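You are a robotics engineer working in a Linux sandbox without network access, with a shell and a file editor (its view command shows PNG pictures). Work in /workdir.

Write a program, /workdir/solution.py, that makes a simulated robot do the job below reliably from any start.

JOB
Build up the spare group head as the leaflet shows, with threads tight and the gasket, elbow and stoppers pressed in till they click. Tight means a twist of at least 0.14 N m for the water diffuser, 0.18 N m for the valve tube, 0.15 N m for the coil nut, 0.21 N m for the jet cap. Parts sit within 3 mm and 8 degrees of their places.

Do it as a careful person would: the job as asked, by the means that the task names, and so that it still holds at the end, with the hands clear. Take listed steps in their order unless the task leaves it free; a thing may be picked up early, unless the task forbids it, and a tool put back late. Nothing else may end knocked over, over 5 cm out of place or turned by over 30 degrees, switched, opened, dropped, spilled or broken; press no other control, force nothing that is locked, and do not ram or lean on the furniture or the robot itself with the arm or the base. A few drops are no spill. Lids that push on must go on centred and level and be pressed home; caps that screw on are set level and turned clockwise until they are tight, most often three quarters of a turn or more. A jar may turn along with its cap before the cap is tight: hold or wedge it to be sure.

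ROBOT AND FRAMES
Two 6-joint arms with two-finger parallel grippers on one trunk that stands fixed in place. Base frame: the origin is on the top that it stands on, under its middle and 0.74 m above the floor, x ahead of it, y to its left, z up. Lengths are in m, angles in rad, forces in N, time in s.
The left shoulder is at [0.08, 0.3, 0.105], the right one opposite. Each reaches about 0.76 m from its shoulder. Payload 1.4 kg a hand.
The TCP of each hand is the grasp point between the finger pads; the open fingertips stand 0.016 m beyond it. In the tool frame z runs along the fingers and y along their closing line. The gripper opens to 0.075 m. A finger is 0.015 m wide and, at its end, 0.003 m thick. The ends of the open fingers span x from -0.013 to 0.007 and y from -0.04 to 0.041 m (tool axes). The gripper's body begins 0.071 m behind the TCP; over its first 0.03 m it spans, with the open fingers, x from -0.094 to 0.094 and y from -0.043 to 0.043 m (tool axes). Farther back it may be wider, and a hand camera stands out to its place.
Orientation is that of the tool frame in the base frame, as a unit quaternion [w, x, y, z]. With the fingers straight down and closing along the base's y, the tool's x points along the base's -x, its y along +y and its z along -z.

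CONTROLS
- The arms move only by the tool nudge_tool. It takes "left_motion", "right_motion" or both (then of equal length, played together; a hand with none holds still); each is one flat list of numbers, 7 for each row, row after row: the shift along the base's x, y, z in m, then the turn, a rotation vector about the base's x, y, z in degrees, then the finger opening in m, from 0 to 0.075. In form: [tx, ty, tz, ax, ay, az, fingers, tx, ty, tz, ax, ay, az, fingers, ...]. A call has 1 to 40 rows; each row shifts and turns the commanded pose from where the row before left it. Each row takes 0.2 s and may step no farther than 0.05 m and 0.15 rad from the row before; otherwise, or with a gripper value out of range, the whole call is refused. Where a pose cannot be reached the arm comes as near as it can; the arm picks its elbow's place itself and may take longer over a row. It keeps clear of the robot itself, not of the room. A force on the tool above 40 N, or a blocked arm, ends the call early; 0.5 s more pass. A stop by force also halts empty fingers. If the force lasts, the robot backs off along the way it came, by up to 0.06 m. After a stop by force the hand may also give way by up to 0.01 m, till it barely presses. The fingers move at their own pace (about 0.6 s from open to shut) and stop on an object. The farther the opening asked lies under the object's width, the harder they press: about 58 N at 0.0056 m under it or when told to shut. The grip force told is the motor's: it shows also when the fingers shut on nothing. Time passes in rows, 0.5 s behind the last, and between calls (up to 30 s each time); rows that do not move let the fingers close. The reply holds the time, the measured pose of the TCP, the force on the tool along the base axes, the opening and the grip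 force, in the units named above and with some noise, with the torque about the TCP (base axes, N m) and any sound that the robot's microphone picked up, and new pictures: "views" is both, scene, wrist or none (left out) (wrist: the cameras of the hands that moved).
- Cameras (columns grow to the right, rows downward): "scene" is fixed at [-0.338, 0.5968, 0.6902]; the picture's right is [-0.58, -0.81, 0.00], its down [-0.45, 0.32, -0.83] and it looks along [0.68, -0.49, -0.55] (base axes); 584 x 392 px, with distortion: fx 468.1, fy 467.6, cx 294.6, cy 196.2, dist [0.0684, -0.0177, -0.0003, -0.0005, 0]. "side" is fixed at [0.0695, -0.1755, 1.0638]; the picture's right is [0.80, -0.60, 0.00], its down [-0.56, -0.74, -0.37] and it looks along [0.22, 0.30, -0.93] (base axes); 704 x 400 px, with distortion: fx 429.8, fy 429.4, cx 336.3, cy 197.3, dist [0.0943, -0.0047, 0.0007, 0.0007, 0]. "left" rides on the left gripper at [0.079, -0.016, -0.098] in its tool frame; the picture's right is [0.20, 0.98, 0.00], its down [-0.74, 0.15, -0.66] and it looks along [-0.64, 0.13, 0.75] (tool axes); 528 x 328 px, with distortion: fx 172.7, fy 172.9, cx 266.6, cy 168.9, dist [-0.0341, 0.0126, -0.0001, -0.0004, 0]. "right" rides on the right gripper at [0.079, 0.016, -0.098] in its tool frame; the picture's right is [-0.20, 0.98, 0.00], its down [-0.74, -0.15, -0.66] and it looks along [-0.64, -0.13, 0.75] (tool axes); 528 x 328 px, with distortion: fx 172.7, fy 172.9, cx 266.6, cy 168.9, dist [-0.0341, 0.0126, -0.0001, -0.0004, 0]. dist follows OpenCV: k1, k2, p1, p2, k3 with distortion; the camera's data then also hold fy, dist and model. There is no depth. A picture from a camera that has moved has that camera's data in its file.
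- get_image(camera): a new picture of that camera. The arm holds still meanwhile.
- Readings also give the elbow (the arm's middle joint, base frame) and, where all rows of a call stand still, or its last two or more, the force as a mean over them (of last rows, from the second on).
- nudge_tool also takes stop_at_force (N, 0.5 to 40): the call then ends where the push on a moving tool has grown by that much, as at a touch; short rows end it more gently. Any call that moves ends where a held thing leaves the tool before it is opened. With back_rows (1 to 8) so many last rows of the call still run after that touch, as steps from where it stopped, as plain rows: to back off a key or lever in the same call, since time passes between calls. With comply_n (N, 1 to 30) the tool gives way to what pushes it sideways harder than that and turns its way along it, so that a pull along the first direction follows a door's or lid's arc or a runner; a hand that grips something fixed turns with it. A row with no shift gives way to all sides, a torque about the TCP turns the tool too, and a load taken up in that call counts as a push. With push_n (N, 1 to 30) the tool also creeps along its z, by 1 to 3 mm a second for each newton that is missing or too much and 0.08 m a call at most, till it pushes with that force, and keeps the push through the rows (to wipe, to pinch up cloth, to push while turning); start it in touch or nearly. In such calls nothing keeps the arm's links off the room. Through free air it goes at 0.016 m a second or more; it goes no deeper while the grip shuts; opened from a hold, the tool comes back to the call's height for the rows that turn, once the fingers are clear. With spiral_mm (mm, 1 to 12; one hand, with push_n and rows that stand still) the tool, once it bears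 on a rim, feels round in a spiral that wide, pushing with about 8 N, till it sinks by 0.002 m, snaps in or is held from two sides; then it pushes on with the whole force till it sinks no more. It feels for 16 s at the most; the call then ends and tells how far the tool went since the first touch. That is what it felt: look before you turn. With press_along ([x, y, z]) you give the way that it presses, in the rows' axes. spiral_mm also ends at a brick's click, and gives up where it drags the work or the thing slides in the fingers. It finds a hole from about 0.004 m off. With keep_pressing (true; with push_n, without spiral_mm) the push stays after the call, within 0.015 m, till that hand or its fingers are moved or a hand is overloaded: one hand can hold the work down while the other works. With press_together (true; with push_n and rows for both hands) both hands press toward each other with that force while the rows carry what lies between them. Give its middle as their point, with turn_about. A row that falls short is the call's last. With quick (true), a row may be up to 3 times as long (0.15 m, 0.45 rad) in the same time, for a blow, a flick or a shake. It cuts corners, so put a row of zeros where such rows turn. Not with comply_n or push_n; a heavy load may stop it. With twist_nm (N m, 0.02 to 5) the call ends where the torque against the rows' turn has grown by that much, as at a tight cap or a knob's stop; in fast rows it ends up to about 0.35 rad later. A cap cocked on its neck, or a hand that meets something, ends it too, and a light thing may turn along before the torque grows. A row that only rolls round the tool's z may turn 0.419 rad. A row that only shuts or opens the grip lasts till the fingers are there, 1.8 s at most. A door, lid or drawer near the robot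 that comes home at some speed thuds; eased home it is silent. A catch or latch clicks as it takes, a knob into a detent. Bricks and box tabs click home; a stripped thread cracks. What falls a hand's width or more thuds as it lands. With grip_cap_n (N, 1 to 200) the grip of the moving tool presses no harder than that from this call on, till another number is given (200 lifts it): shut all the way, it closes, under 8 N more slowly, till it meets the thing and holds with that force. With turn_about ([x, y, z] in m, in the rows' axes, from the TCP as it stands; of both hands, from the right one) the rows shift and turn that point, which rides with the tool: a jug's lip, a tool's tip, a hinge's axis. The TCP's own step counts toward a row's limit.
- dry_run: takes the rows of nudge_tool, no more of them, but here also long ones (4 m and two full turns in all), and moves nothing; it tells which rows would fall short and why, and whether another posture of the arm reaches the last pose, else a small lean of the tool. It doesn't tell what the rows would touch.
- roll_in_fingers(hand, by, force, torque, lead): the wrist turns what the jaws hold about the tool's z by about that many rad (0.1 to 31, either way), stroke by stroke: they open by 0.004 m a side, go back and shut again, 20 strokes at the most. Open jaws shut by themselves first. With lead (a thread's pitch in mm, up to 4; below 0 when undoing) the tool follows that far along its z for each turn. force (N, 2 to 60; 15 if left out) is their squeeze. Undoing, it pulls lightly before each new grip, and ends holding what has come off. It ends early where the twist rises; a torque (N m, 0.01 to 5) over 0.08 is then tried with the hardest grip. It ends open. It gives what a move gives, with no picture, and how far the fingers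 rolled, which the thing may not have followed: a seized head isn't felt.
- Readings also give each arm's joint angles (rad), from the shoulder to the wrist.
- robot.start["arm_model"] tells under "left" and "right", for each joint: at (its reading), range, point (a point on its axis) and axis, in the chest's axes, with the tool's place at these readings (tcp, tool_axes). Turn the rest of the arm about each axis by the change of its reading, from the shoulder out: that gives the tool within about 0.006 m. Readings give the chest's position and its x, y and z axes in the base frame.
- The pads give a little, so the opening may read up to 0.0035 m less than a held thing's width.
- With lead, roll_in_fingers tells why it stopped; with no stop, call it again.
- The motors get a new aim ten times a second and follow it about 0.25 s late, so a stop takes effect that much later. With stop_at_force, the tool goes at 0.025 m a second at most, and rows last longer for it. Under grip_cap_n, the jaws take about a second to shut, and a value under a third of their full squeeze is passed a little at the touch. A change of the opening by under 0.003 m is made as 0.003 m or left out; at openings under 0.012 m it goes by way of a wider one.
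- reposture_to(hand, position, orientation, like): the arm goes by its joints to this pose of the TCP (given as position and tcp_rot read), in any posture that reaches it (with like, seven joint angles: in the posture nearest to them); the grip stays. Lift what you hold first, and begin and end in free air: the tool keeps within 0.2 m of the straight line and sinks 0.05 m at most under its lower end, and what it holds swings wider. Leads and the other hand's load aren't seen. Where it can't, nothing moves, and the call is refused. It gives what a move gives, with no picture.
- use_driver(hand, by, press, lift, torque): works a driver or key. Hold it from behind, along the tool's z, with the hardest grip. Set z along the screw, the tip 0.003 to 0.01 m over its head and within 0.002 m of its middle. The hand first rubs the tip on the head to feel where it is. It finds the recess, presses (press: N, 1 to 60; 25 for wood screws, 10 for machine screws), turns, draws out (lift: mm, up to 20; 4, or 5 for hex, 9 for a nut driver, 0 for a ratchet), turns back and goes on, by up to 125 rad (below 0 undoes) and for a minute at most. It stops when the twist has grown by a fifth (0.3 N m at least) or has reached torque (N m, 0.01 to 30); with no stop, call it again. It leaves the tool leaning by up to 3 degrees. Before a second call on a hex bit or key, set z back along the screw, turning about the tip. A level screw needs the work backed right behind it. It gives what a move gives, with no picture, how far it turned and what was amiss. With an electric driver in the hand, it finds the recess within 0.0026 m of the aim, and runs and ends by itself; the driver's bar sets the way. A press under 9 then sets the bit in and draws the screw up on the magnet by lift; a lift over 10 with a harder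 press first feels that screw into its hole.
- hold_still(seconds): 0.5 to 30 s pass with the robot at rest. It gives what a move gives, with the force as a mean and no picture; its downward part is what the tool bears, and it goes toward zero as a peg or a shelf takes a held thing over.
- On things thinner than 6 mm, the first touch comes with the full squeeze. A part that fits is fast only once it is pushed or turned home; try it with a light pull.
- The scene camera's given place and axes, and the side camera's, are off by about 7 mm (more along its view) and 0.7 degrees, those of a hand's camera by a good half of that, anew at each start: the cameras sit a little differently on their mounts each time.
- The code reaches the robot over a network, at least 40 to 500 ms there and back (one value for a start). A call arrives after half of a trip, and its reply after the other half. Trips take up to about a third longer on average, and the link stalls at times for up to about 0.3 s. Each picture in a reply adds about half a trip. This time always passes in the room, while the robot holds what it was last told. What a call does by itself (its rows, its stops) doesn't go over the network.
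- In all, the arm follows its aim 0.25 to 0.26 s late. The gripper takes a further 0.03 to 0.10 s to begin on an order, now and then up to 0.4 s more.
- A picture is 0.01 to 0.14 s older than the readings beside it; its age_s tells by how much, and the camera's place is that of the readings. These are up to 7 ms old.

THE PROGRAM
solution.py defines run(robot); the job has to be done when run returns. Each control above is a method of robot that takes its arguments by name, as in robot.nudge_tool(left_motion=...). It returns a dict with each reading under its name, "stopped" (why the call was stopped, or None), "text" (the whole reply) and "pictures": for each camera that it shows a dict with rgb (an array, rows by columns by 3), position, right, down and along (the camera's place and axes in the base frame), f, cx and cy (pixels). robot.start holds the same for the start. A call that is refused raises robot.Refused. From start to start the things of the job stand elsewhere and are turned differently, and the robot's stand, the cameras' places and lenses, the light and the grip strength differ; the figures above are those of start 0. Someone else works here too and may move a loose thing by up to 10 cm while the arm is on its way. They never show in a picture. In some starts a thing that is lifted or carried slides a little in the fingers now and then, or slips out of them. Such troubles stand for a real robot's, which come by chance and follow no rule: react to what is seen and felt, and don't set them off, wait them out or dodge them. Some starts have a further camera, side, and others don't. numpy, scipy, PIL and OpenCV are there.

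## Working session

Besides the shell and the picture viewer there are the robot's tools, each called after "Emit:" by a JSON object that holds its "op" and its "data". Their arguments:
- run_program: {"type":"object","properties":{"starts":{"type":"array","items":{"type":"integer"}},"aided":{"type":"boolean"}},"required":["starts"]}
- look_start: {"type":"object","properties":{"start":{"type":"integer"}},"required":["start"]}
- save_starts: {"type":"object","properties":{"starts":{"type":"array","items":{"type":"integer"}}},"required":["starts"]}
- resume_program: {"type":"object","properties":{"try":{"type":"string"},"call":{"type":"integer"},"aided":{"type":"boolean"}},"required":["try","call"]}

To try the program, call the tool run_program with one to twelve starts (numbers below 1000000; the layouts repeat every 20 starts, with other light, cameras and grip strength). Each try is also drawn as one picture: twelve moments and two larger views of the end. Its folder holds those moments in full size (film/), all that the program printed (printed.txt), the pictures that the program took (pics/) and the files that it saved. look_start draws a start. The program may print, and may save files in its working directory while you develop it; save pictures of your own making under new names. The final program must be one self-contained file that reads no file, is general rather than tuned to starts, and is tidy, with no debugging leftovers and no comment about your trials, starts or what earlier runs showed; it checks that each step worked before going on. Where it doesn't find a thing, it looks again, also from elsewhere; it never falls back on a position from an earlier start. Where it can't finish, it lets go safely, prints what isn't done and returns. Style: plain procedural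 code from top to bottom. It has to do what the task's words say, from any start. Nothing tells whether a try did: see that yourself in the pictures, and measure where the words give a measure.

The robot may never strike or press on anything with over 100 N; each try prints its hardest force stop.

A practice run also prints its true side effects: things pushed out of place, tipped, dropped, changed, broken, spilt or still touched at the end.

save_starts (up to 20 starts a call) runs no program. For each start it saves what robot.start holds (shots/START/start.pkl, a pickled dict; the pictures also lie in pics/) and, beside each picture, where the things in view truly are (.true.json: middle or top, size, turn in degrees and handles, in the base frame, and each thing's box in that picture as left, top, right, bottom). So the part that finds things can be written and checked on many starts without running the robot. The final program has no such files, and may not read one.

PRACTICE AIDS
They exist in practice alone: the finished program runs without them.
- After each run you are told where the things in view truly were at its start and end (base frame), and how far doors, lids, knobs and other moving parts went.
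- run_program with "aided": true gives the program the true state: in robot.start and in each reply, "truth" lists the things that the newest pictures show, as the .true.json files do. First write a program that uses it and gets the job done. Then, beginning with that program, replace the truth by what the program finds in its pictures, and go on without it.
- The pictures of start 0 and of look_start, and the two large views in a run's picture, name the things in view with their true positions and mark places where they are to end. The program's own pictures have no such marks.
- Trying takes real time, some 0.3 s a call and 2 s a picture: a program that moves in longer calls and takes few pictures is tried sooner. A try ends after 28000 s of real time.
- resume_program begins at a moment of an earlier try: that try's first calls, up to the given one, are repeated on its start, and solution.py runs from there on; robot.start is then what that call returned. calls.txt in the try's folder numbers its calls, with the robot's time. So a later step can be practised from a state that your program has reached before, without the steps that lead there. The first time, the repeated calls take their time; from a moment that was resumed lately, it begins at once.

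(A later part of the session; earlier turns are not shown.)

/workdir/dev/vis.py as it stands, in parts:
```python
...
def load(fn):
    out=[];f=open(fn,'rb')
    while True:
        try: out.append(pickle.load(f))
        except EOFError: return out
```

View /tmp/a.png

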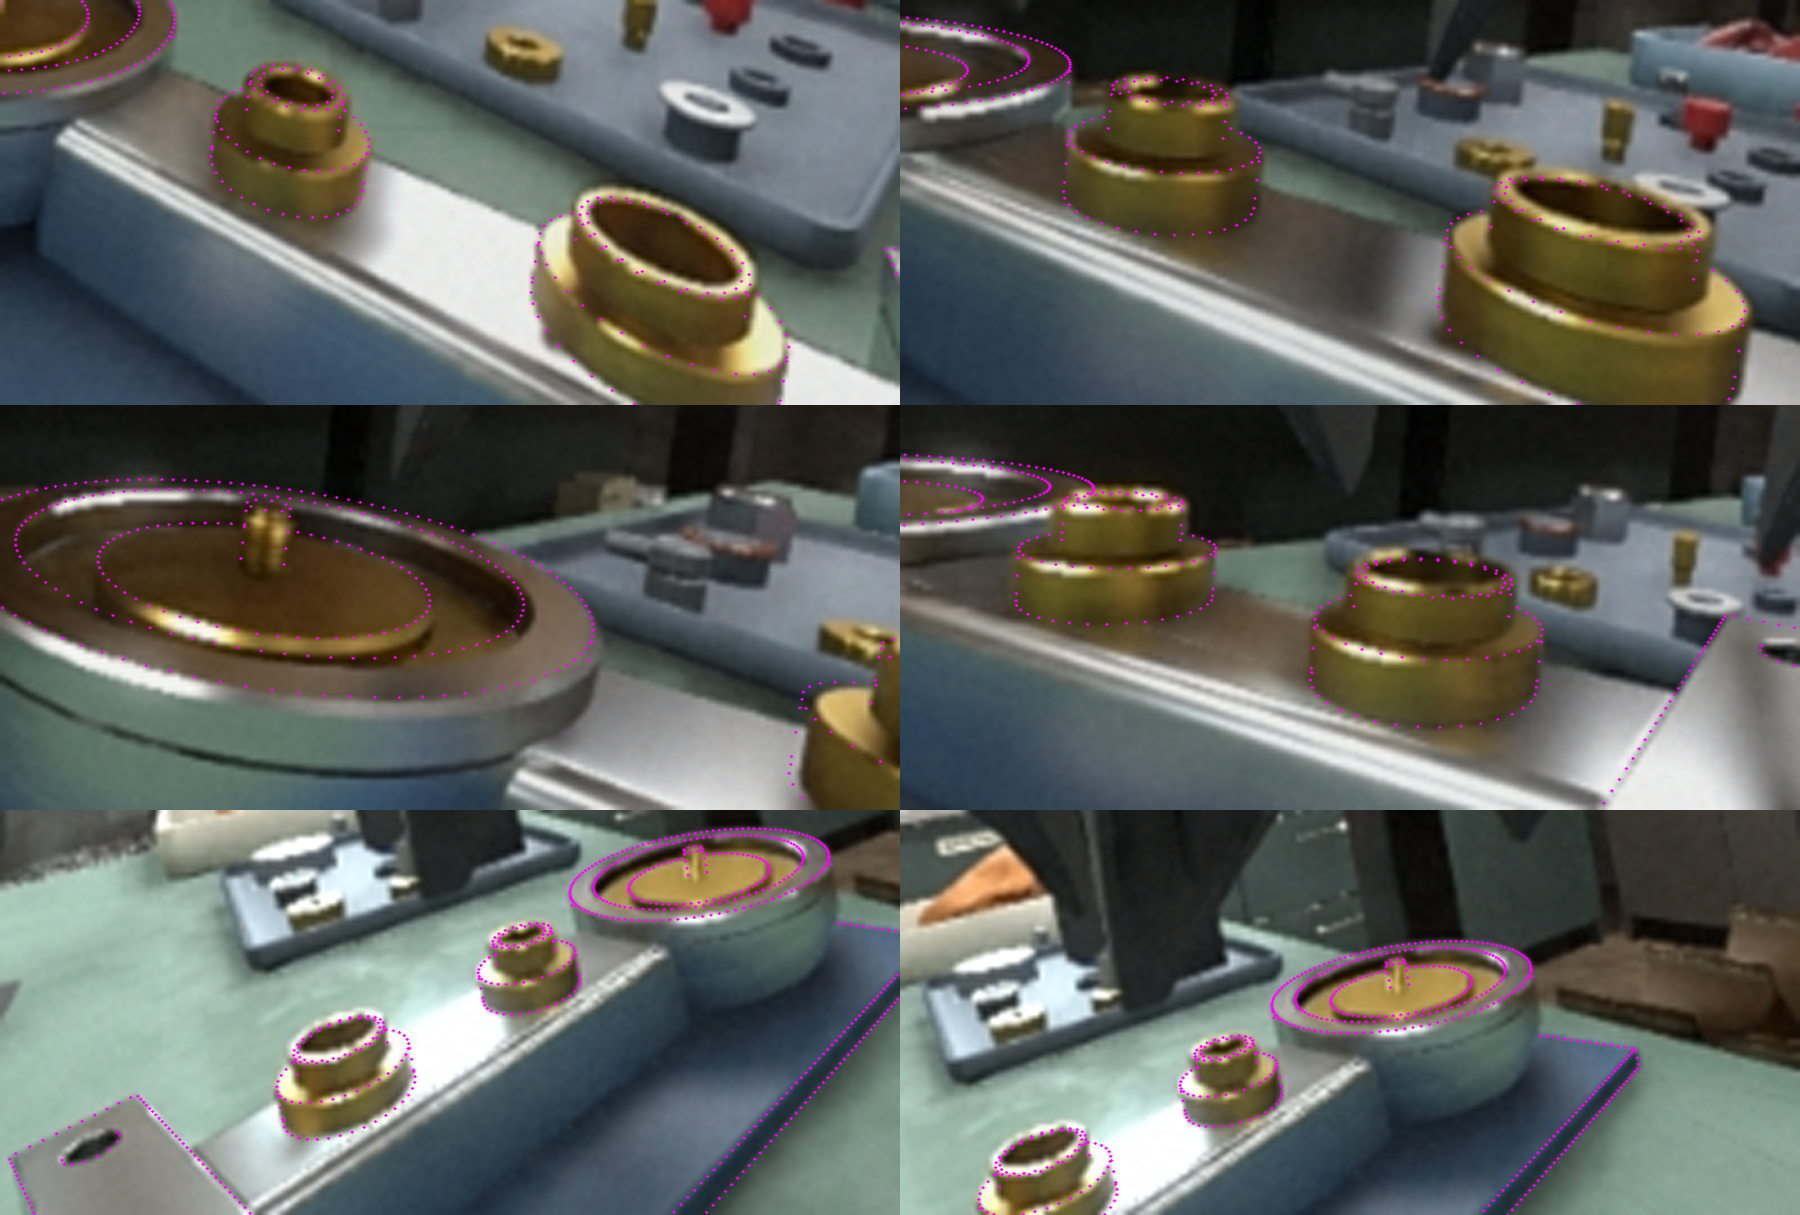

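```bash
cd /workdir; ls; ls dev runs; wc -l dev/*.py; cat dev/kin.py dev/devlib.py dev/vis.py
```

```text
dev
pics
runs
shots
solution.py
start0
dev:
__pycache__
ba.py
cal.py
devlib.py
kin.py
sheet.py
t1.py
t2.py
t3.py
t4.py
t5.py
vis.py

runs:
002_start0
003_start0
004_start0
005_start0
006_start0
   27 dev/ba.py
   24 dev/cal.py
   33 dev/devlib.py
   57 dev/kin.py
   20 dev/sheet.py
   21 dev/t1.py
   13 dev/t2.py
   16 dev/t3.py
   45 dev/t4.py
   26 dev/t5.py
  113 dev/vis.py
  395 total
import numpy as np
from scipy.spatial.transform import Rotation as Rot
def q2R(q): return Rot.from_quat([q[1],q[2],q[3],q[0]]).as_matrix()
def expR(v): return Rot.from_rotvec(v).as_matrix()
def logR(R): return Rot.from_matrix(R).as_rotvec()
def rx(a): return expR([np.radians(a),0,0])
def ry(a): return expR([0,np.radians(a),0])
def rz(a): return expR([0,0,np.radians(a)])
def T_(R,p):
    T=np.eye(4);T[:3,:3]=R;T[:3,3]=p;return T
DOWN=np.diag([-1.,1,-1])
J=[0,1,3,4,5,6]
def ortho(R):
    u,s,vt=np.linalg.svd(R);return u@vt
class Arm:
    def __init__(s,start,h):
        m=start['arm_model'][h]; c=np.array([0,0,0.105])
        s.at=np.array(m['at'])[J]; s.rng=np.array(m['range'])[J]; s.pt=np.array(m['point'])[J]+c
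        s.ax=np.array(m['axis'])[J]; s.ax/=np.linalg.norm(s.ax,axis=1)[:,None]
        s.T0=T_(ortho(np.array(m['tool_axes']).T),np.array(m['tcp'])+c)
    def fk(s,q,full=False):
        T=np.eye(4);P=[];A=[];Ts=[]
        for i in range(6):
            P.append(T[:3,:3]@s.pt[i]+T[:3,3]);A.append(T[:3,:3]@s.ax[i])
            R=expR(s.ax[i]*(q[i]-s.at[i]));T=T@T_(R,s.pt[i]-R@s.pt[i]);Ts.append(T)
        T=T@s.T0
        return (T,np.array(P),np.array(A),Ts) if full else T
    def ik(s,Tw,q=None):
        q=s.at.copy() if q is None else np.array(q)
        for it in range(40):
            T,P,A,_=s.fk(q,True)
            e=np.r_[Tw[:3,3]-T[:3,3],logR(Tw[:3,:3]@T[:3,:3].T)]
            if np.abs(e).max()<1e-5:break
            Jm=np.vstack([np.cross(A,T[:3,3]-P).T,A.T])
            d=np.linalg.solve(Jm.T@Jm+1e-5*np.eye(6),Jm.T@e); q=q+d*min(1,0.4/np.abs(d).max())
        return q,min((q-s.rng[:,0]).min(),(s.rng[:,1]-q).min()) if np.abs(e).max()<1e-3 else -9
def pose(r,h): return T_(q2R(r[h+'_tcp_rot']),r[h+'_position'])
def joints(r,h): return np.array(r[h+'_joint angles'])[J]
def campose(p): return T_(ortho(np.c_[p['right'],p['down'],p['along']]),p['position'])
import cv2
def Kd(p): return np.array([[p['f'],0,p['cx']],[0,p.get('fy',p['f']),p['cy']],[0,0,1]]),np.array(p.get('dist',[0]*5),float)
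def proj(p,P,T=None):
    T=campose(p) if T is None else T
    X=(np.atleast_2d(P)-T[:3,3])@T[:3,:3]
    x,y=X[:,0]/X[:,2],X[:,1]/X[:,2];r2=x*x+y*y;k1,k2,p1,p2,k3=p['dist']
    g=1+r2*(k1+r2*(k2+r2*k3))
    return np.c_[p['f']*(x*g+2*p1*x*y+p2*(r2+2*x*x))+p['cx'],p['fy']*(y*g+p1*(r2+2*y*y)+2*p2*x*y)+p['cy']]
def rays(p,uv,T=None):
    T=campose(p) if T is None else T
    K,D=Kd(p);n=cv2.undistortPointsIter(np.array(uv,float).reshape(-1,1,2),K,D,None,None,(3,50,1e-9))[:,0]
    d=np.c_[n,np.ones(len(n))]@T[:3,:3].T
    return T[:3,3],d/np.linalg.norm(d,axis=1)[:,None]
def tri(obs):
    A=np.zeros((3,3));b=np.zeros(3)
    for o,d in obs:
        d=np.ravel(d);M=np.eye(3)-np.outer(d,d);A+=M;b+=M@o
    return np.linalg.solve(A,b)
import numpy as np, pickle, time
from kin import *
np.set_printoptions(precision=4,suppress=True,linewidth=170)
class Dev:
    def __init__(s,robot):
        s.robot=robot; s.r=robot.start; s.log=[]
        st=robot.start if 'arm_model' in robot.start else pickle.load(open('/workdir/shots/0/start.pkl','rb'))
        s.arm={h:Arm(st,h) for h in('left','right')}
        s.cmd={h:pose(s.r,h) for h in s.arm}; s.w={h:s.r[h+'_width'] for h in s.arm}
    def call(s,h,rows,tag='',**kw):
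        r=s.robot.nudge_tool(**{h+'_motion':[float(x) for row in rows for x in row]},**kw)
        s.note(tag,h,r); return r
    def note(s,tag,h,r):
        s.r=r={**s.r,'pictures':{},**r}
        extra=[l for l in r['text'].split('\n') if not any(l.startswith(k) for k in('clock','left_','right_','chest','left joints','right joints'))]
        if extra or r['stopped']: print('   !',tag,r['stopped'],extra)
        pickle.dump((tag,h,s.cmd[h].copy(),r),open('log.pkl','ab'))
    def go(s,h,p=None,R=None,w=None,views='none',tag='',step=0.03,hold=0,quiet=False,**kw):
        C=s.cmd[h]; p=C[:3,3] if p is None else np.array(p,float); R=C[:3,:3] if R is None else R
        if w is not None: s.w[h]=w
        q,m=s.arm[h].ik(T_(R,p),joints(s.r,h))
        if m<0.01: print('skip',tag,p,round(m,3)); return None
        d=p-C[:3,3]; rv=logR(R@C[:3,:3].T)
        n=int(max(1,np.ceil(np.linalg.norm(d)/step),np.ceil(np.linalg.norm(rv)/0.14)))
        rows=[list(d/n)+list(np.degrees(rv)/n)+[s.w[h]]]*n+[[0]*6+[s.w[h]]]*hold
        s.cmd[h]=T_(R,p)
        r=s.call(h,rows,tag,views=views,**kw)
        if not quiet: s.show(h,tag)
        return r
    def show(s,h,tag=''):
        r=s.r;M=pose(r,h);C=s.cmd[h]
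        print(tag,h[0],'t',r['clock'],'at',np.round(M[:3,3]*1000,1),'err',np.round((M[:3,3]-C[:3,3])*1000,1),np.round(np.degrees(logR(M[:3,:3]@C[:3,:3].T)),1),'F',r[h+'_wrist_force'],'M',r[h+'_wrist_torque'],'w',r[h+'_width'],r[h+'_grasp_force'])
    def save(s): pass
import numpy as np, cv2, pickle
from scipy.spatial.transform import Rotation as Rot
from kin import q2R,expR,logR,rx,ry,rz,T_,DOWN,ortho
inv=np.linalg.inv
np.set_printoptions(precision=2,suppress=True,linewidth=170)
def apply(T,P): return np.asarray(P,float)@T[:3,:3].T+T[:3,3]
def twist(v): return T_(expR(v[3:]),v[:3])
def tool(r,h): return T_(q2R(r[h+'_tcp_rot']),np.array(r[h+'_position'])*1000)
class Pic:
    def __init__(s,r,h):
        p=r['pictures'][h];s.h=h;s.rgb=p['rgb'];s.img=s.rgb.astype('f4')
        s.f=np.array([p['f'],p['fy']]);s.c=np.array([p['cx'],p['cy']]);s.dist=np.array(p['dist'])
        s.T=T_(ortho(np.c_[p['right'],p['down'],p['along']]),np.array(p['position'])*1000)
        if h in('left','right'): s.tool=tool(r,h);s.w=r[h+'_width']*1000;s.q=np.array(r[h+'_joint angles'])[[0,1,3,4,5,6]]
    def px(s,X):
        z=np.maximum(X[...,2],1e-3);x,y=X[...,0]/z,X[...,1]/z;r2=np.minimum(x*x+y*y,6);k1,k2,p1,p2,k3=s.dist
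        g=1+r2*(k1+r2*(k2+r2*k3))
        return np.stack([x*g+2*p1*x*y+p2*(r2+2*x*x),y*g+p1*(r2+2*y*y)+2*p2*x*y],-1)*s.f+s.c
    def ray(s,uv):
        K=np.array([[s.f[0],0,s.c[0]],[0,s.f[1],s.c[1]],[0,0,1]])
        n=cv2.undistortPointsIter(np.array(uv,float).reshape(-1,1,2),K,s.dist,None,None,(3,30,1e-9))[:,0]
        return np.c_[n,np.ones(len(n))]
def sample(img,uv):
    uv=np.asarray(uv,'f4');sh=uv.shape[:-1];uv=uv.reshape(-1,2);n=len(uv);pad=(-n)%1000
    uv=np.r_[uv,np.zeros((pad,2),'f4')].reshape(-1,1000,2)
    o=cv2.remap(img,uv[...,0],uv[...,1],cv2.INTER_CUBIC,borderMode=cv2.BORDER_REPLICATE)
    return o.reshape(-1,*img.shape[2:])[:n].reshape(*sh,*img.shape[2:])
def disc(x,y,z0,z1,r,hole=0,edges='tbsh'): return dict(c=np.array([x,y],float),z=(z0,z1),r=r,hole=hole,edges=edges)
def prism(corners,z0,z1,hole=0,edges='tbsh'):
    corners=np.array(corners,float);return dict(c=corners.mean(0),corners=corners,z=(z0,z1),hole=hole,edges=edges)
def box(x0,x1,y0,y1,z0,z1,**k): return prism([[x0,y0],[x1,y0],[x1,y1],[x0,y1]],z0,z1,**k)
def hexa(x,y,z0,z1,flats,turn=0,**k):
    a=np.radians(turn+30+60*np.arange(6));return prism(np.c_[x+np.cos(a)*flats/3**.5,y+np.sin(a)*flats/3**.5],z0,z1,**k)
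def circle(c,r,z,n):
    a=(np.arange(n)+.5)*2*np.pi/n
    return np.c_[c[0]+r*np.cos(a),c[1]+r*np.sin(a),np.full(n,z)],np.c_[-np.sin(a),np.cos(a),np.zeros(n)]
def segment(a,b,n):
    a=np.array(a,float);b=np.array(b,float);t=(np.arange(n)+.5)/n
    return a+t[:,None]*(b-a),np.tile((b-a)/np.linalg.norm(b-a),(n,1))
def edges(solids,eye,step,ref=None):
    P=[];D=[];I=[]
    for k,(s,s0) in enumerate(zip(solids,ref or solids)):
        out=[];z0,z1=s['z'];N=lambda l:max(1,int(round(abs(l)/step)))
        nz=N(s0['z'][1]-s0['z'][0])
        for e,z in(('t',z1),('b',z0)):
            if e not in s['edges']: continue
            if 'r' in s: out.append((e,circle(s['c'],s['r'],z,N(2*np.pi*s0['r']))))
            else:
                C=s['corners'];C0=s0['corners']
                for i in range(len(C)): out.append((e,segment([*C[i-1],z],[*C[i],z],N(np.linalg.norm(C0[i]-C0[i-1])))))
        if 's' in s['edges']:
            if 'r' in s:
                d=eye[:2]-s['c'];L=max(np.linalg.norm(d),s['r']*1.001);a=np.arctan2(d[1],d[0])+np.array([1,-1])*np.arccos(s['r']/L)
                C=s['c']+s['r']*np.c_[np.cos(a),np.sin(a)]
            else: C=s['corners']
            for c in C: out.append(('s',segment([*c,z0],[*c,z1],nz)))
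        if s0['hole'] and 'h' in s['edges']: out.append(('h',circle(s['c'],s['hole'],z1,N(2*np.pi*s0['hole']))))
        for e,(p,d) in out: P.append(p);D.append(d);I+=[k*4+'tbsh'.index(e)]*len(p)
    return np.vstack(P),np.vstack(D),np.array(I)
def round_span(o,d,r):
    a=(d*d).sum(1)+1e-12;b=d@o;q=b*b-a*(o@o-r*r);sq=np.sqrt(np.maximum(q,0))
    return np.where(q>0,(-b-sq)/a,np.inf),np.where(q>0,(-b+sq)/a,-np.inf)
def hit(s,eye,d,shrink=0):
    """Least t at which eye+t*d is inside the solid."""
    dz=np.where(np.abs(d[:,2])<1e-9,1e-9,d[:,2]);a=(s['z'][0]+shrink-eye[2])/dz;b=(s['z'][1]-shrink-eye[2])/dz
    t0,t1=np.maximum(np.minimum(a,b),0),np.maximum(a,b)
    if 'r' in s:
        a,b=round_span(eye[:2]-s['c'],d[:,:2],s['r']-shrink);t0,t1=np.maximum(t0,a),np.minimum(t1,b)
    else:
        C=s['corners'];E=C-np.roll(C,1,0);Nn=np.c_[E[:,1],-E[:,0]]/np.linalg.norm(E,axis=1)[:,None]
        num=((C-eye[:2])*Nn).sum(1)-shrink;den=d[:,:2]@Nn.T;den=np.where(np.abs(den)<1e-9,1e-9,den);t=num/den
        t0=np.maximum(t0,np.where(den<0,t,-np.inf).max(1));t1=np.minimum(t1,np.where(den>0,t,np.inf).min(1))
    if s['hole']:
        a,b=round_span(eye[:2]-s['c'],d[:,:2],s['hole']+shrink);t0=np.where((a<=t0)&(t0<b),b,t0)
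    return np.where(t0<t1,t0,np.inf)
def visible(solids,eye,P):
    ok=np.ones(len(P),bool)
    for s in solids: ok&=hit(s,eye,P-eye,0.15)>1
    return ok
def finger_mask(pic):
    m=np.zeros(pic.rgb.shape[:2],'u1')
    poly=np.array([[222,138],[130,228],[150,328],[380,328],[396,258],[315,152],[300,200],[298,250],[205,250]],float)
    if pic.h=='right': poly[:,0]=533-poly[:,0]
    cv2.fillPoly(m,[poly.astype(int)],1)
    return cv2.dilate(m,np.ones((17,17),'u1'))
def search(pic,X,D,reach,mask=None,img=None):
    """X,D in camera frame. Returns uv, normal, offsets of best edge, strength."""
    uv=pic.px(X);t=pic.px(X+D*0.2)-uv;ln=np.linalg.norm(t,axis=1);t/=ln[:,None]+1e-9;n=np.c_[-t[:,1],t[:,0]]
    H,W=pic.rgb.shape[:2]
    ok=(X[:,2]>20)&(uv[:,0]>3)&(uv[:,0]<W-4)&(uv[:,1]>3)&(uv[:,1]<H-4)&(ln*X[:,2]/pic.f[0]>0.05)
    if mask is not None: ok&=mask[np.clip(uv[:,1],0,H-1).astype(int),np.clip(uv[:,0],0,W-1).astype(int)]==0
    s=np.arange(-reach-1,reach+1.01,0.5)
    img=pic.img if img is None else img
    prof=sum(sample(img,uv[:,None]+n[:,None]*s[None,:,None]+t[:,None]*k) for k in(-1,0,1))/3
    g=np.linalg.norm(prof[:,2:]-prof[:,:-2],axis=2);s=s[1:-1]
    peak=(g[:,1:-1]>=g[:,2:])&(g[:,1:-1]>g[:,:-2])
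    sc=np.where(peak,np.minimum(g[:,1:-1],60)**.5*np.exp(-.5*(s[1:-1]/reach*1.3)**2),0);k=sc.argmax(1)+1;i=np.arange(len(k))
    a,b,c=g[i,k-1],g[i,k],g[i,k+1];off=s[k]+0.25*(a-c)/np.minimum(a-2*b+c,-1e-6)
    ok&=(sc.max(1)>0)&(b>8)
    return uv,n,off,b,ok
def draw(pic,uvs,cols,scale=3,crop=None):
    im=pic.rgb[...,::-1];x0,y0=0,0
    if crop is not None: x0,y0,x1,y1=[int(v) for v in crop];im=cv2.copyMakeBorder(im,200,200,200,200,0)[y0+200:y1+200,x0+200:x1+200]
    im=cv2.resize(im,None,fx=scale,fy=scale,interpolation=cv2.INTER_CUBIC)
    for uv,col in zip(uvs,cols):
        for u in uv:
            if np.abs(u).max()<3000: cv2.circle(im,tuple((((u-[x0,y0]+.5)*scale-.5)*16).astype(int)),14,col,-1,cv2.LINE_AA,4)
    return im
def load(fn):
    out=[];f=open(fn,'rb')
    while True:
        try: out.append(pickle.load(f))
        except EOFError: return out
```

View /workdir/start0/pics/000_scene.png

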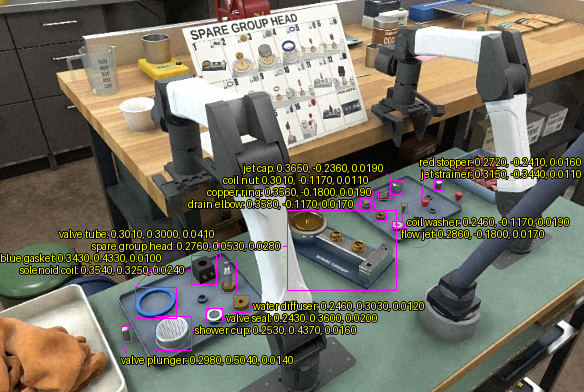

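```bash
cd /workdir; cat dev/ba.py dev/cal.py dev/t5.py dev/sheet.py; cat solution.py; python3 -c "
import sys;sys.path.insert(0,'dev')
from vis import *
L=load('runs/006_start0/log.pkl')
for i,(t,h,c,r) in enumerate(L): print(i,t,h,list(r['pictures']),np.round(np.array(r[h+'_position'])*1000))
"; ls runs/006_start0 runs/006_start0/pics | head -100
```

```text
from vis import *
from sheet import sheet
def ba(pics,Ts,model,par,free,reaches,step=2.5,prior=None,masks=None,fix_pose=False,psig=(10,10,10,.08,.08,.08),verbose=True):
    """Ts: body->camera."""
    par=dict(par);Ts=[T.copy() for T in Ts];par0=dict(par);T0=[T.copy() for T in Ts];masks=masks or [finger_mask(p) for p in pics]
    for reach in reaches:
        nf=len(free);n=nf+6*len(pics);A=np.zeros((n,n));b=np.zeros(n);S=model(par);res=[];out=[]
        Sd=[model({**par,k:par[k]+0.02}) for k in free]
        for j,(p,T) in enumerate(zip(pics,Ts)):
            eye=inv(T)[:3,3];P,D,I=edges(S,eye,step);v=visible(S,eye,P)
            X=apply(T,P);uv,nn,off,g,ok=search(p,X,D@T[:3,:3].T,reach,masks[j]);ok&=v
            out.append((uv[v],(uv+nn*off[:,None])[ok],I[ok],off[ok]))
            Jm=np.zeros((ok.sum(),n))
            for k,s in enumerate(Sd): Jm[:,k]=((p.px(apply(T,edges(s,eye,step,S)[0][ok]))-uv[ok])*nn[ok]).sum(1)/0.02
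            if not fix_pose:
              for k in range(6):
                e=np.zeros(6);e[k]=1e-2 if k<3 else 1e-4
                Jm[:,nf+6*j+k]=((p.px(apply(twist(e),X[ok]))-uv[ok])*nn[ok]).sum(1)/e[k]
            w=np.minimum(g[ok]/30,1)/(1+(off[ok]/(reach*.25))**2)/0.5**2
            A+=Jm.T@(Jm*w[:,None]);b+=Jm.T@(w*off[ok]);res+=list(off[ok])
            sl=slice(nf+6*j,nf+6*j+6);W=np.diag(1/np.array(psig)**2);E=T@inv(T0[j]);A[sl,sl]+=W;b[sl]-=W@np.r_[E[:3,3],logR(E[:3,:3])]
        for k,f in enumerate(free): A[k,k]+=1/2**2;b[k]-=(par[f]-par0[f])/2**2
        d=np.linalg.solve(A,b)
        for k,f in enumerate(free): par[f]+=d[k]
        Ts=[twist(d[nf+6*j:nf+6*j+6])@T for j,T in enumerate(Ts)]
    if verbose: print('median res',np.median(np.abs(res)),len(res))
    return par,Ts,out
from ba import *
from kin import Arm
from scipy.optimize import least_squares
st=pickle.load(open('../shots/0/start.pkl','rb'))
arms={h:Arm(st,h) for h in('left','right')}
def pred(p,x):
    if not hasattr(p,'PA'): T,P,A,_=arms[p.h].fk(p.q,True);p.PA=(P*1000,A)
    P,A=p.PA;E=np.eye(4)
    for i in range(6): R=expR(A[i]*x[i]);E=E@T_(R,P[i]-R@P[i])
    return E@p.T@twist(x[6:12])
def fitkin(pics,Ts,H,verbose=False):
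    X={};R_={}
    for h in arms:
        idx=[i for i,p in enumerate(pics) if p.h==h]
        def res(x,raw=False):
            r=[]
            for i in idx:
                E=Ts[i]@inv(H)@pred(pics[i],x);c=np.array([0,0,130.]);r.append(np.r_[apply(E,c)-c,np.degrees(logR(E[:3,:3]))*2])
            return np.array(r) if raw else np.r_[np.ravel(r),x[:6]/0.03*.6,x[6:9]/4*.6,x[9:]/0.008*.6]
        x=least_squares(res,np.zeros(12),loss='cauchy',f_scale=1,x_scale=[.01]*6+[1]*3+[.01]*3).x
        X[h]=x;r=res(x,True);r[:,3:]/=2;R_[h]=r
        print(h,np.degrees(x[:6]),x[6:9],np.degrees(x[9:]),'res',np.median(np.abs(r),0))
        if verbose: print(r)
    return X
from cal import *
L=pickle.load(open('../runs/003_start0/log.pkl','rb'));L2=load('../runs/006_start0/log.pkl')
H=T_(rz(-164),[276,53,0])
pics=[Pic(r,h) for tag,h,c,r in L if tag=='head']
par,Ts=pickle.load(open('/tmp/ba2.pkl','rb'))
X=fitkin(pics,Ts,H)
pics+=[Pic(r,h) for tag,h,c,r in L2 if tag=='hside']+[Pic(r,h) for tag,h,c,r in L2 if tag=='grip'][:1]+[Pic(r,h) for tag,h,c,r in L if tag=='fing'][:1]
def full(p): 
    return [box(-125,125,-58,58,0,p['pz'],edges='tbs'),disc(p['bx'],0,p['fz'],p['bz'],p['br'],p['bh'],'ths'),disc(p['bx'],0,10,p['fz'],p['br']-2,edges=''),box(-30,p['k0'],-20,20,10,p['az'],edges=''),box(p['k0'],p['k1'],-p['ky'],p['ky'],10,p['kz'],edges='t'),
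      disc(p['hx'],p['hy'],p['kz']-.01,p['kz'],p['hr'],edges='t'),disc(p['hx'],-p['hy'],p['kz']-.01,p['kz'],p['hr'],edges='t'),
      disc(p['bx'],0,p['fz'],p['dz'],p['dr'],edges='t'),
      disc(p['vx'],0,p['az'],p['vz'],p['vr'],edges='tbs'),disc(p['jx'],0,p['az'],p['jz'],p['jr'],edges='tbs'),
      disc(p['vx'],0,p['vz'],p['vz2'],p['vr2'],p['vh'],edges='tsh'),disc(p['jx'],0,p['jz'],p['jz2'],p['jr2'],p['jh'],edges='tsh'),disc(p['bx'],0,p['dz'],p['sz'],p['sr'],edges='ts')]
par.update(fz=40,az=38,vz=46,jz=46,vz2=54,jz2=53,vr2=9.5,jr2=11.5,vh=6.5,jh=9,sz=56,sr=4)
free=[k for k in par if k not in('fz',)]
for it in range(3):
    Ts=[inv(pred(p,X[p.h]))@H for p in pics]
    if it==0: par,Ts,out=ba(pics,Ts,full,par,[],[8,8,6,6,5,5,4,4],psig=(4,4,4,.02,.02,.02))
    par,Ts,out=ba(pics,Ts,full,par,free,[4,3,3,2,2,2,1.5,1.5],psig=(2,2,2,.015,.015,.015))
    print({k:round(float(v),2) for k,v in par.items()})
    X=fitkin(pics,Ts,H)
pickle.dump((par,X),open('/tmp/ba3.pkl','wb'))
ims=[]
for i,c in((-6,35),(-5,35),(-4,-45),(-3,50),(-2,35),(-2,-45)):
    p=pics[i];u=p.px(apply(Ts[i],[c,0,45]));ims.append(cv2.rotate(draw(p,out[i][:1],[(255,0,255)],4.5,(u[0]-100,u[1]-45,u[0]+100,u[1]+45)),cv2.ROTATE_180))
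sheet(ims,'/tmp/a.png',2)
import sys,cv2,numpy as np,os
def sheet(files,out,cols=3,scale=1.0,crop=None):
    ims=[]
    for f in files:
        i=cv2.imread(f) if isinstance(f,str) else f
        if crop: i=i[crop[1]:crop[3],crop[0]:crop[2]]
        if scale!=1: i=cv2.resize(i,None,fx=scale,fy=scale,interpolation=cv2.INTER_CUBIC if scale>1 else cv2.INTER_AREA)
        i=i.copy()
        if isinstance(f,str): cv2.putText(i,os.path.basename(f)[:-4],(3,14),0,0.5,(0,255,255),1)
        ims.append(i)
    H=max(i.shape[0] for i in ims);W=max(i.shape[1] for i in ims)
    ims=[cv2.copyMakeBorder(i,0,H-i.shape[0],0,W-i.shape[1],0) for i in ims]
    while len(ims)%cols: ims.append(np.zeros_like(ims[0]))
    cv2.imwrite(out,np.vstack([np.hstack(ims[k:k+cols]) for k in range(0,len(ims),cols)]))
if __name__=='__main__':
    crop=None
    a=sys.argv[1:]
    out,cols,scale=a[0],int(a[1]),float(a[2]); a=a[3:]
    if ',' in a[0]: crop=[int(x) for x in a[0].split(',')]; a=a[1:]
    sheet(a,out,cols,scale,crop)
import sys; sys.path.insert(0,'/workdir/dev')
from devlib import *
def run(robot):
    d=Dev(robot)
    def view(h,cam,az,pitch,tag,**k):
        R=rz(az)@ry(-pitch)@DOWN
        p=np.array(cam)-R@[0.079,0,-0.098]
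        return d.go(h,p,R,views='wrist',hold=1,tag=tag,quiet=True,**k)
    h='left'
    d.go(h,[0.3,0.3,0.14],DOWN,quiet=True)
    for p,az in(([0.28,0.3,0.11],0),([0.3,0.36,0.1],0),([0.3,0.43,0.06],0),([0.33,0.43,0.06],0),([0.3,0.47,0.06],90),([0.33,0.41,0.11],90),([0.3,0.36,0.11],90),([0.3,0.27,0.11],-70),([0.26,0.27,0.06],-70)):
        d.go(h,p,rz(az)@DOWN,views='wrist',hold=1,tag='ltop',quiet=True)
    d.go(h,[0.27,0.3,0.13],DOWN,quiet=True)
    view(h,[0.19,0.3,0.13],0,45,'lside')
    view(h,[0.21,0.3,0.11],0,45,'lside')
    view(h,[0.19,0.37,0.11],15,45,'lside')
    view(h,[0.18,0.39,0.07],25,45,'lside')
    view(h,[0.20,0.45,0.07],35,45,'lside')
    view(h,[0.19,0.3,0.15],0,45,'lside')
    view(h,[0.2,0.17,0.13],-45,45,'hside')
    view(h,[0.2,0.13,0.085],-50,45,'hside')
    view(h,[0.28,0.16,0.085],-45,45,'hside')
    view(h,[0.16,0.11,0.085],-60,45,'hside')
    d.go(h,[0.25,0.2,0.14],DOWN,quiet=True)
    h='right'
    d.go(h,[0.3,-0.3,0.14],DOWN,quiet=True)
    for p,az in(([0.29,-0.3,0.06],0),([0.29,-0.22,0.06],0),([0.28,-0.14,0.06],0),([0.33,-0.15,0.06],0),([0.33,-0.24,0.06],0),([0.33,-0.2,0.06],90),([0.33,-0.1,0.07],90),([0.27,-0.12,0.06],90),([0.3,-0.25,0.06],-80)):
        d.go(h,p,rz(az)@DOWN,views='wrist',hold=1,tag='rtop',quiet=True)
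    d.go(h,[0.28,-0.3,0.1],DOWN,quiet=True)
    view(h,[0.22,-0.3,0.09],0,45,'rside')
    view(h,[0.23,-0.31,0.06],0,45,'rside')
    view(h,[0.21,-0.24,0.06],20,45,'rside')
    view(h,[0.23,-0.2,0.06],25,45,'rside')
    view(h,[0.2,-0.17,0.06],40,45,'rside')
    view(h,[0.28,-0.18,0.06],40,45,'rside')
    view(h,[0.29,-0.26,0.06],35,45,'rside')
    view(h,[0.21,-0.16,0.13],70,50,'rside')
    for az,w in((0,0.075),(0,0.02),(-45,0.075),(-90,0.075),(-90,0.02),(-135,0.075)):
        d.go('left',[0.25,0.08,0.095],rz(az)@DOWN,w=w,quiet=True,hold=3)
        r=robot.get_image(camera='right');d.note('grip','right',r);print(r['text'],list(r))
    d.save()
0  left [] [301. 300. 141.]
1 ltop left ['left'] [281. 301. 110.]
2 ltop left ['left'] [298. 359.  99.]
3 ltop left ['left'] [301. 430.  62.]
4 ltop left ['left'] [330. 431.  60.]
5 ltop left ['left'] [300. 469.  60.]
6 ltop left ['left'] [329. 411. 107.]
7 ltop left ['left'] [301. 364. 107.]
8 ltop left ['left'] [301. 270. 110.]
9 ltop left ['left'] [261. 271.  59.]
10  left [] [270. 298. 129.]
11 lside left ['left'] [315. 299. 118.]
12 lside left ['left'] [336. 299.  98.]
13 lside left ['left'] [310. 400.  97.]
14 lside left ['left'] [294. 442.  60.]
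15 lside left ['left'] [303. 517.  57.]
16 lside left ['left'] [315. 299. 136.]
17 hside left ['left'] [289.  80. 113.]
18 hside left ['left'] [282.  31.  73.]
19 hside left ['left'] [369.  73.  70.]
20 hside left ['left'] [224.   1.  70.]
21  left [] [248. 200. 139.]
22  right [] [ 303. -300.  139.]
23 rtop right ['right'] [ 291. -300.   60.]
24 rtop right ['right'] [ 289. -220.   59.]
25 rtop right ['right'] [ 280. -139.   60.]
26 rtop right ['right'] [ 329. -147.   61.]
27 rtop right ['right'] [ 333. -240.   61.]
28 rtop right ['right'] [ 330. -199.   60.]
29 rtop right ['right'] [ 331. -103.   69.]
30 rtop right ['right'] [ 270. -121.   60.]
31 rtop right ['right'] [ 301. -251.   59.]
32  right [] [ 280. -300.   98.]
33 rside right ['right'] [ 348. -302.   77.]
34 rside right ['right'] [ 355. -310.   49.]
35 rside right ['right'] [ 331. -197.   47.]
36 rside right ['right'] [ 344. -150.   46.]
37 rside right ['right'] [300. -92.  47.]
38 rside right ['right'] [ 376. -101.   47.]
39 rside right ['right'] [ 394. -189.   46.]
40 rside right ['right'] [257. -42. 127.]
41  left [] [249.  80.  94.]
42 grip right ['right'] [257. -42. 127.]
43  left [] [250.  81.  94.]
44 grip right ['right'] [257. -42. 127.]
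45  left [] [250.  80.  95.]
46 grip right ['right'] [257. -42. 128.]
47  left [] [250.  79.  95.]
48 grip right ['right'] [257. -42. 128.]
49  left [] [249.  79.  94.]
50 grip right ['right'] [257. -42. 128.]
51  left [] [249.  80.  94.]
52 grip right ['right'] [257. -42. 128.]
runs/006_start0:
calls.txt
film
film.png
log.pkl
pics
printed.txt
solution.py

runs/006_start0/pics:
000_left.json
000_left.png
000_right.json
000_right.png
000_scene.json
000_scene.png
000_side.json
000_side.png
002_left.json
002_left.png
003_left.json
003_left.png
004_left.json
004_left.png
006_left.json
006_left.png
007_left.json
007_left.png
008_left.json
008_left.png
010_left.json
010_left.png
011_left.json
011_left.png
013_left.json
013_left.png
015_left.json
015_left.png
017_left.json
017_left.png
018_left.json
018_left.png
019_left.json
019_left.png
020_left.json
020_left.png
022_left.json
022_left.png
023_left.json
023_left.png
024_left.json
024_left.png
026_left.json
026_left.png
027_left.json
027_left.png
031_right.json
031_right.png
032_right.json
032_right.png
033_right.json
033_right.png
035_right.json
035_right.png
036_right.json
036_right.png
037_right.json
037_right.png
039_right.json
039_right.png
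040_right.json
040_right.png
041_right.json
041_right.png
044_right.json
044_right.png
045_right.json
045_right.png
047_right.json
047_right.png
048_right.json
048_right.png
049_right.json
049_right.png
050_right.json
050_right.png
052_right.json
052_right.png
053_right.json
053_right.png
056_right.json
056_right.png
058_right.json
058_right.png
060_right.json
060_right.png
063_right.json
063_right.png
065_right.json
065_right.png
```

```bash
cd /workdir; P=runs/006_start0/pics; python3 dev/sheet.py /tmp/a.png 2 1.7 $P/004_left.png $P/010_left.png $P/015_left.png $P/017_left.png $P/032_right.png $P/037_right.png;  python3 dev/sheet.py /tmp/b.png 2 1.7 $P/044_right.png $P/045_right.png $P/047_right.png $P/049_right.png $P/023_left.png $P/024_left.png
```

```text
(no output)
```

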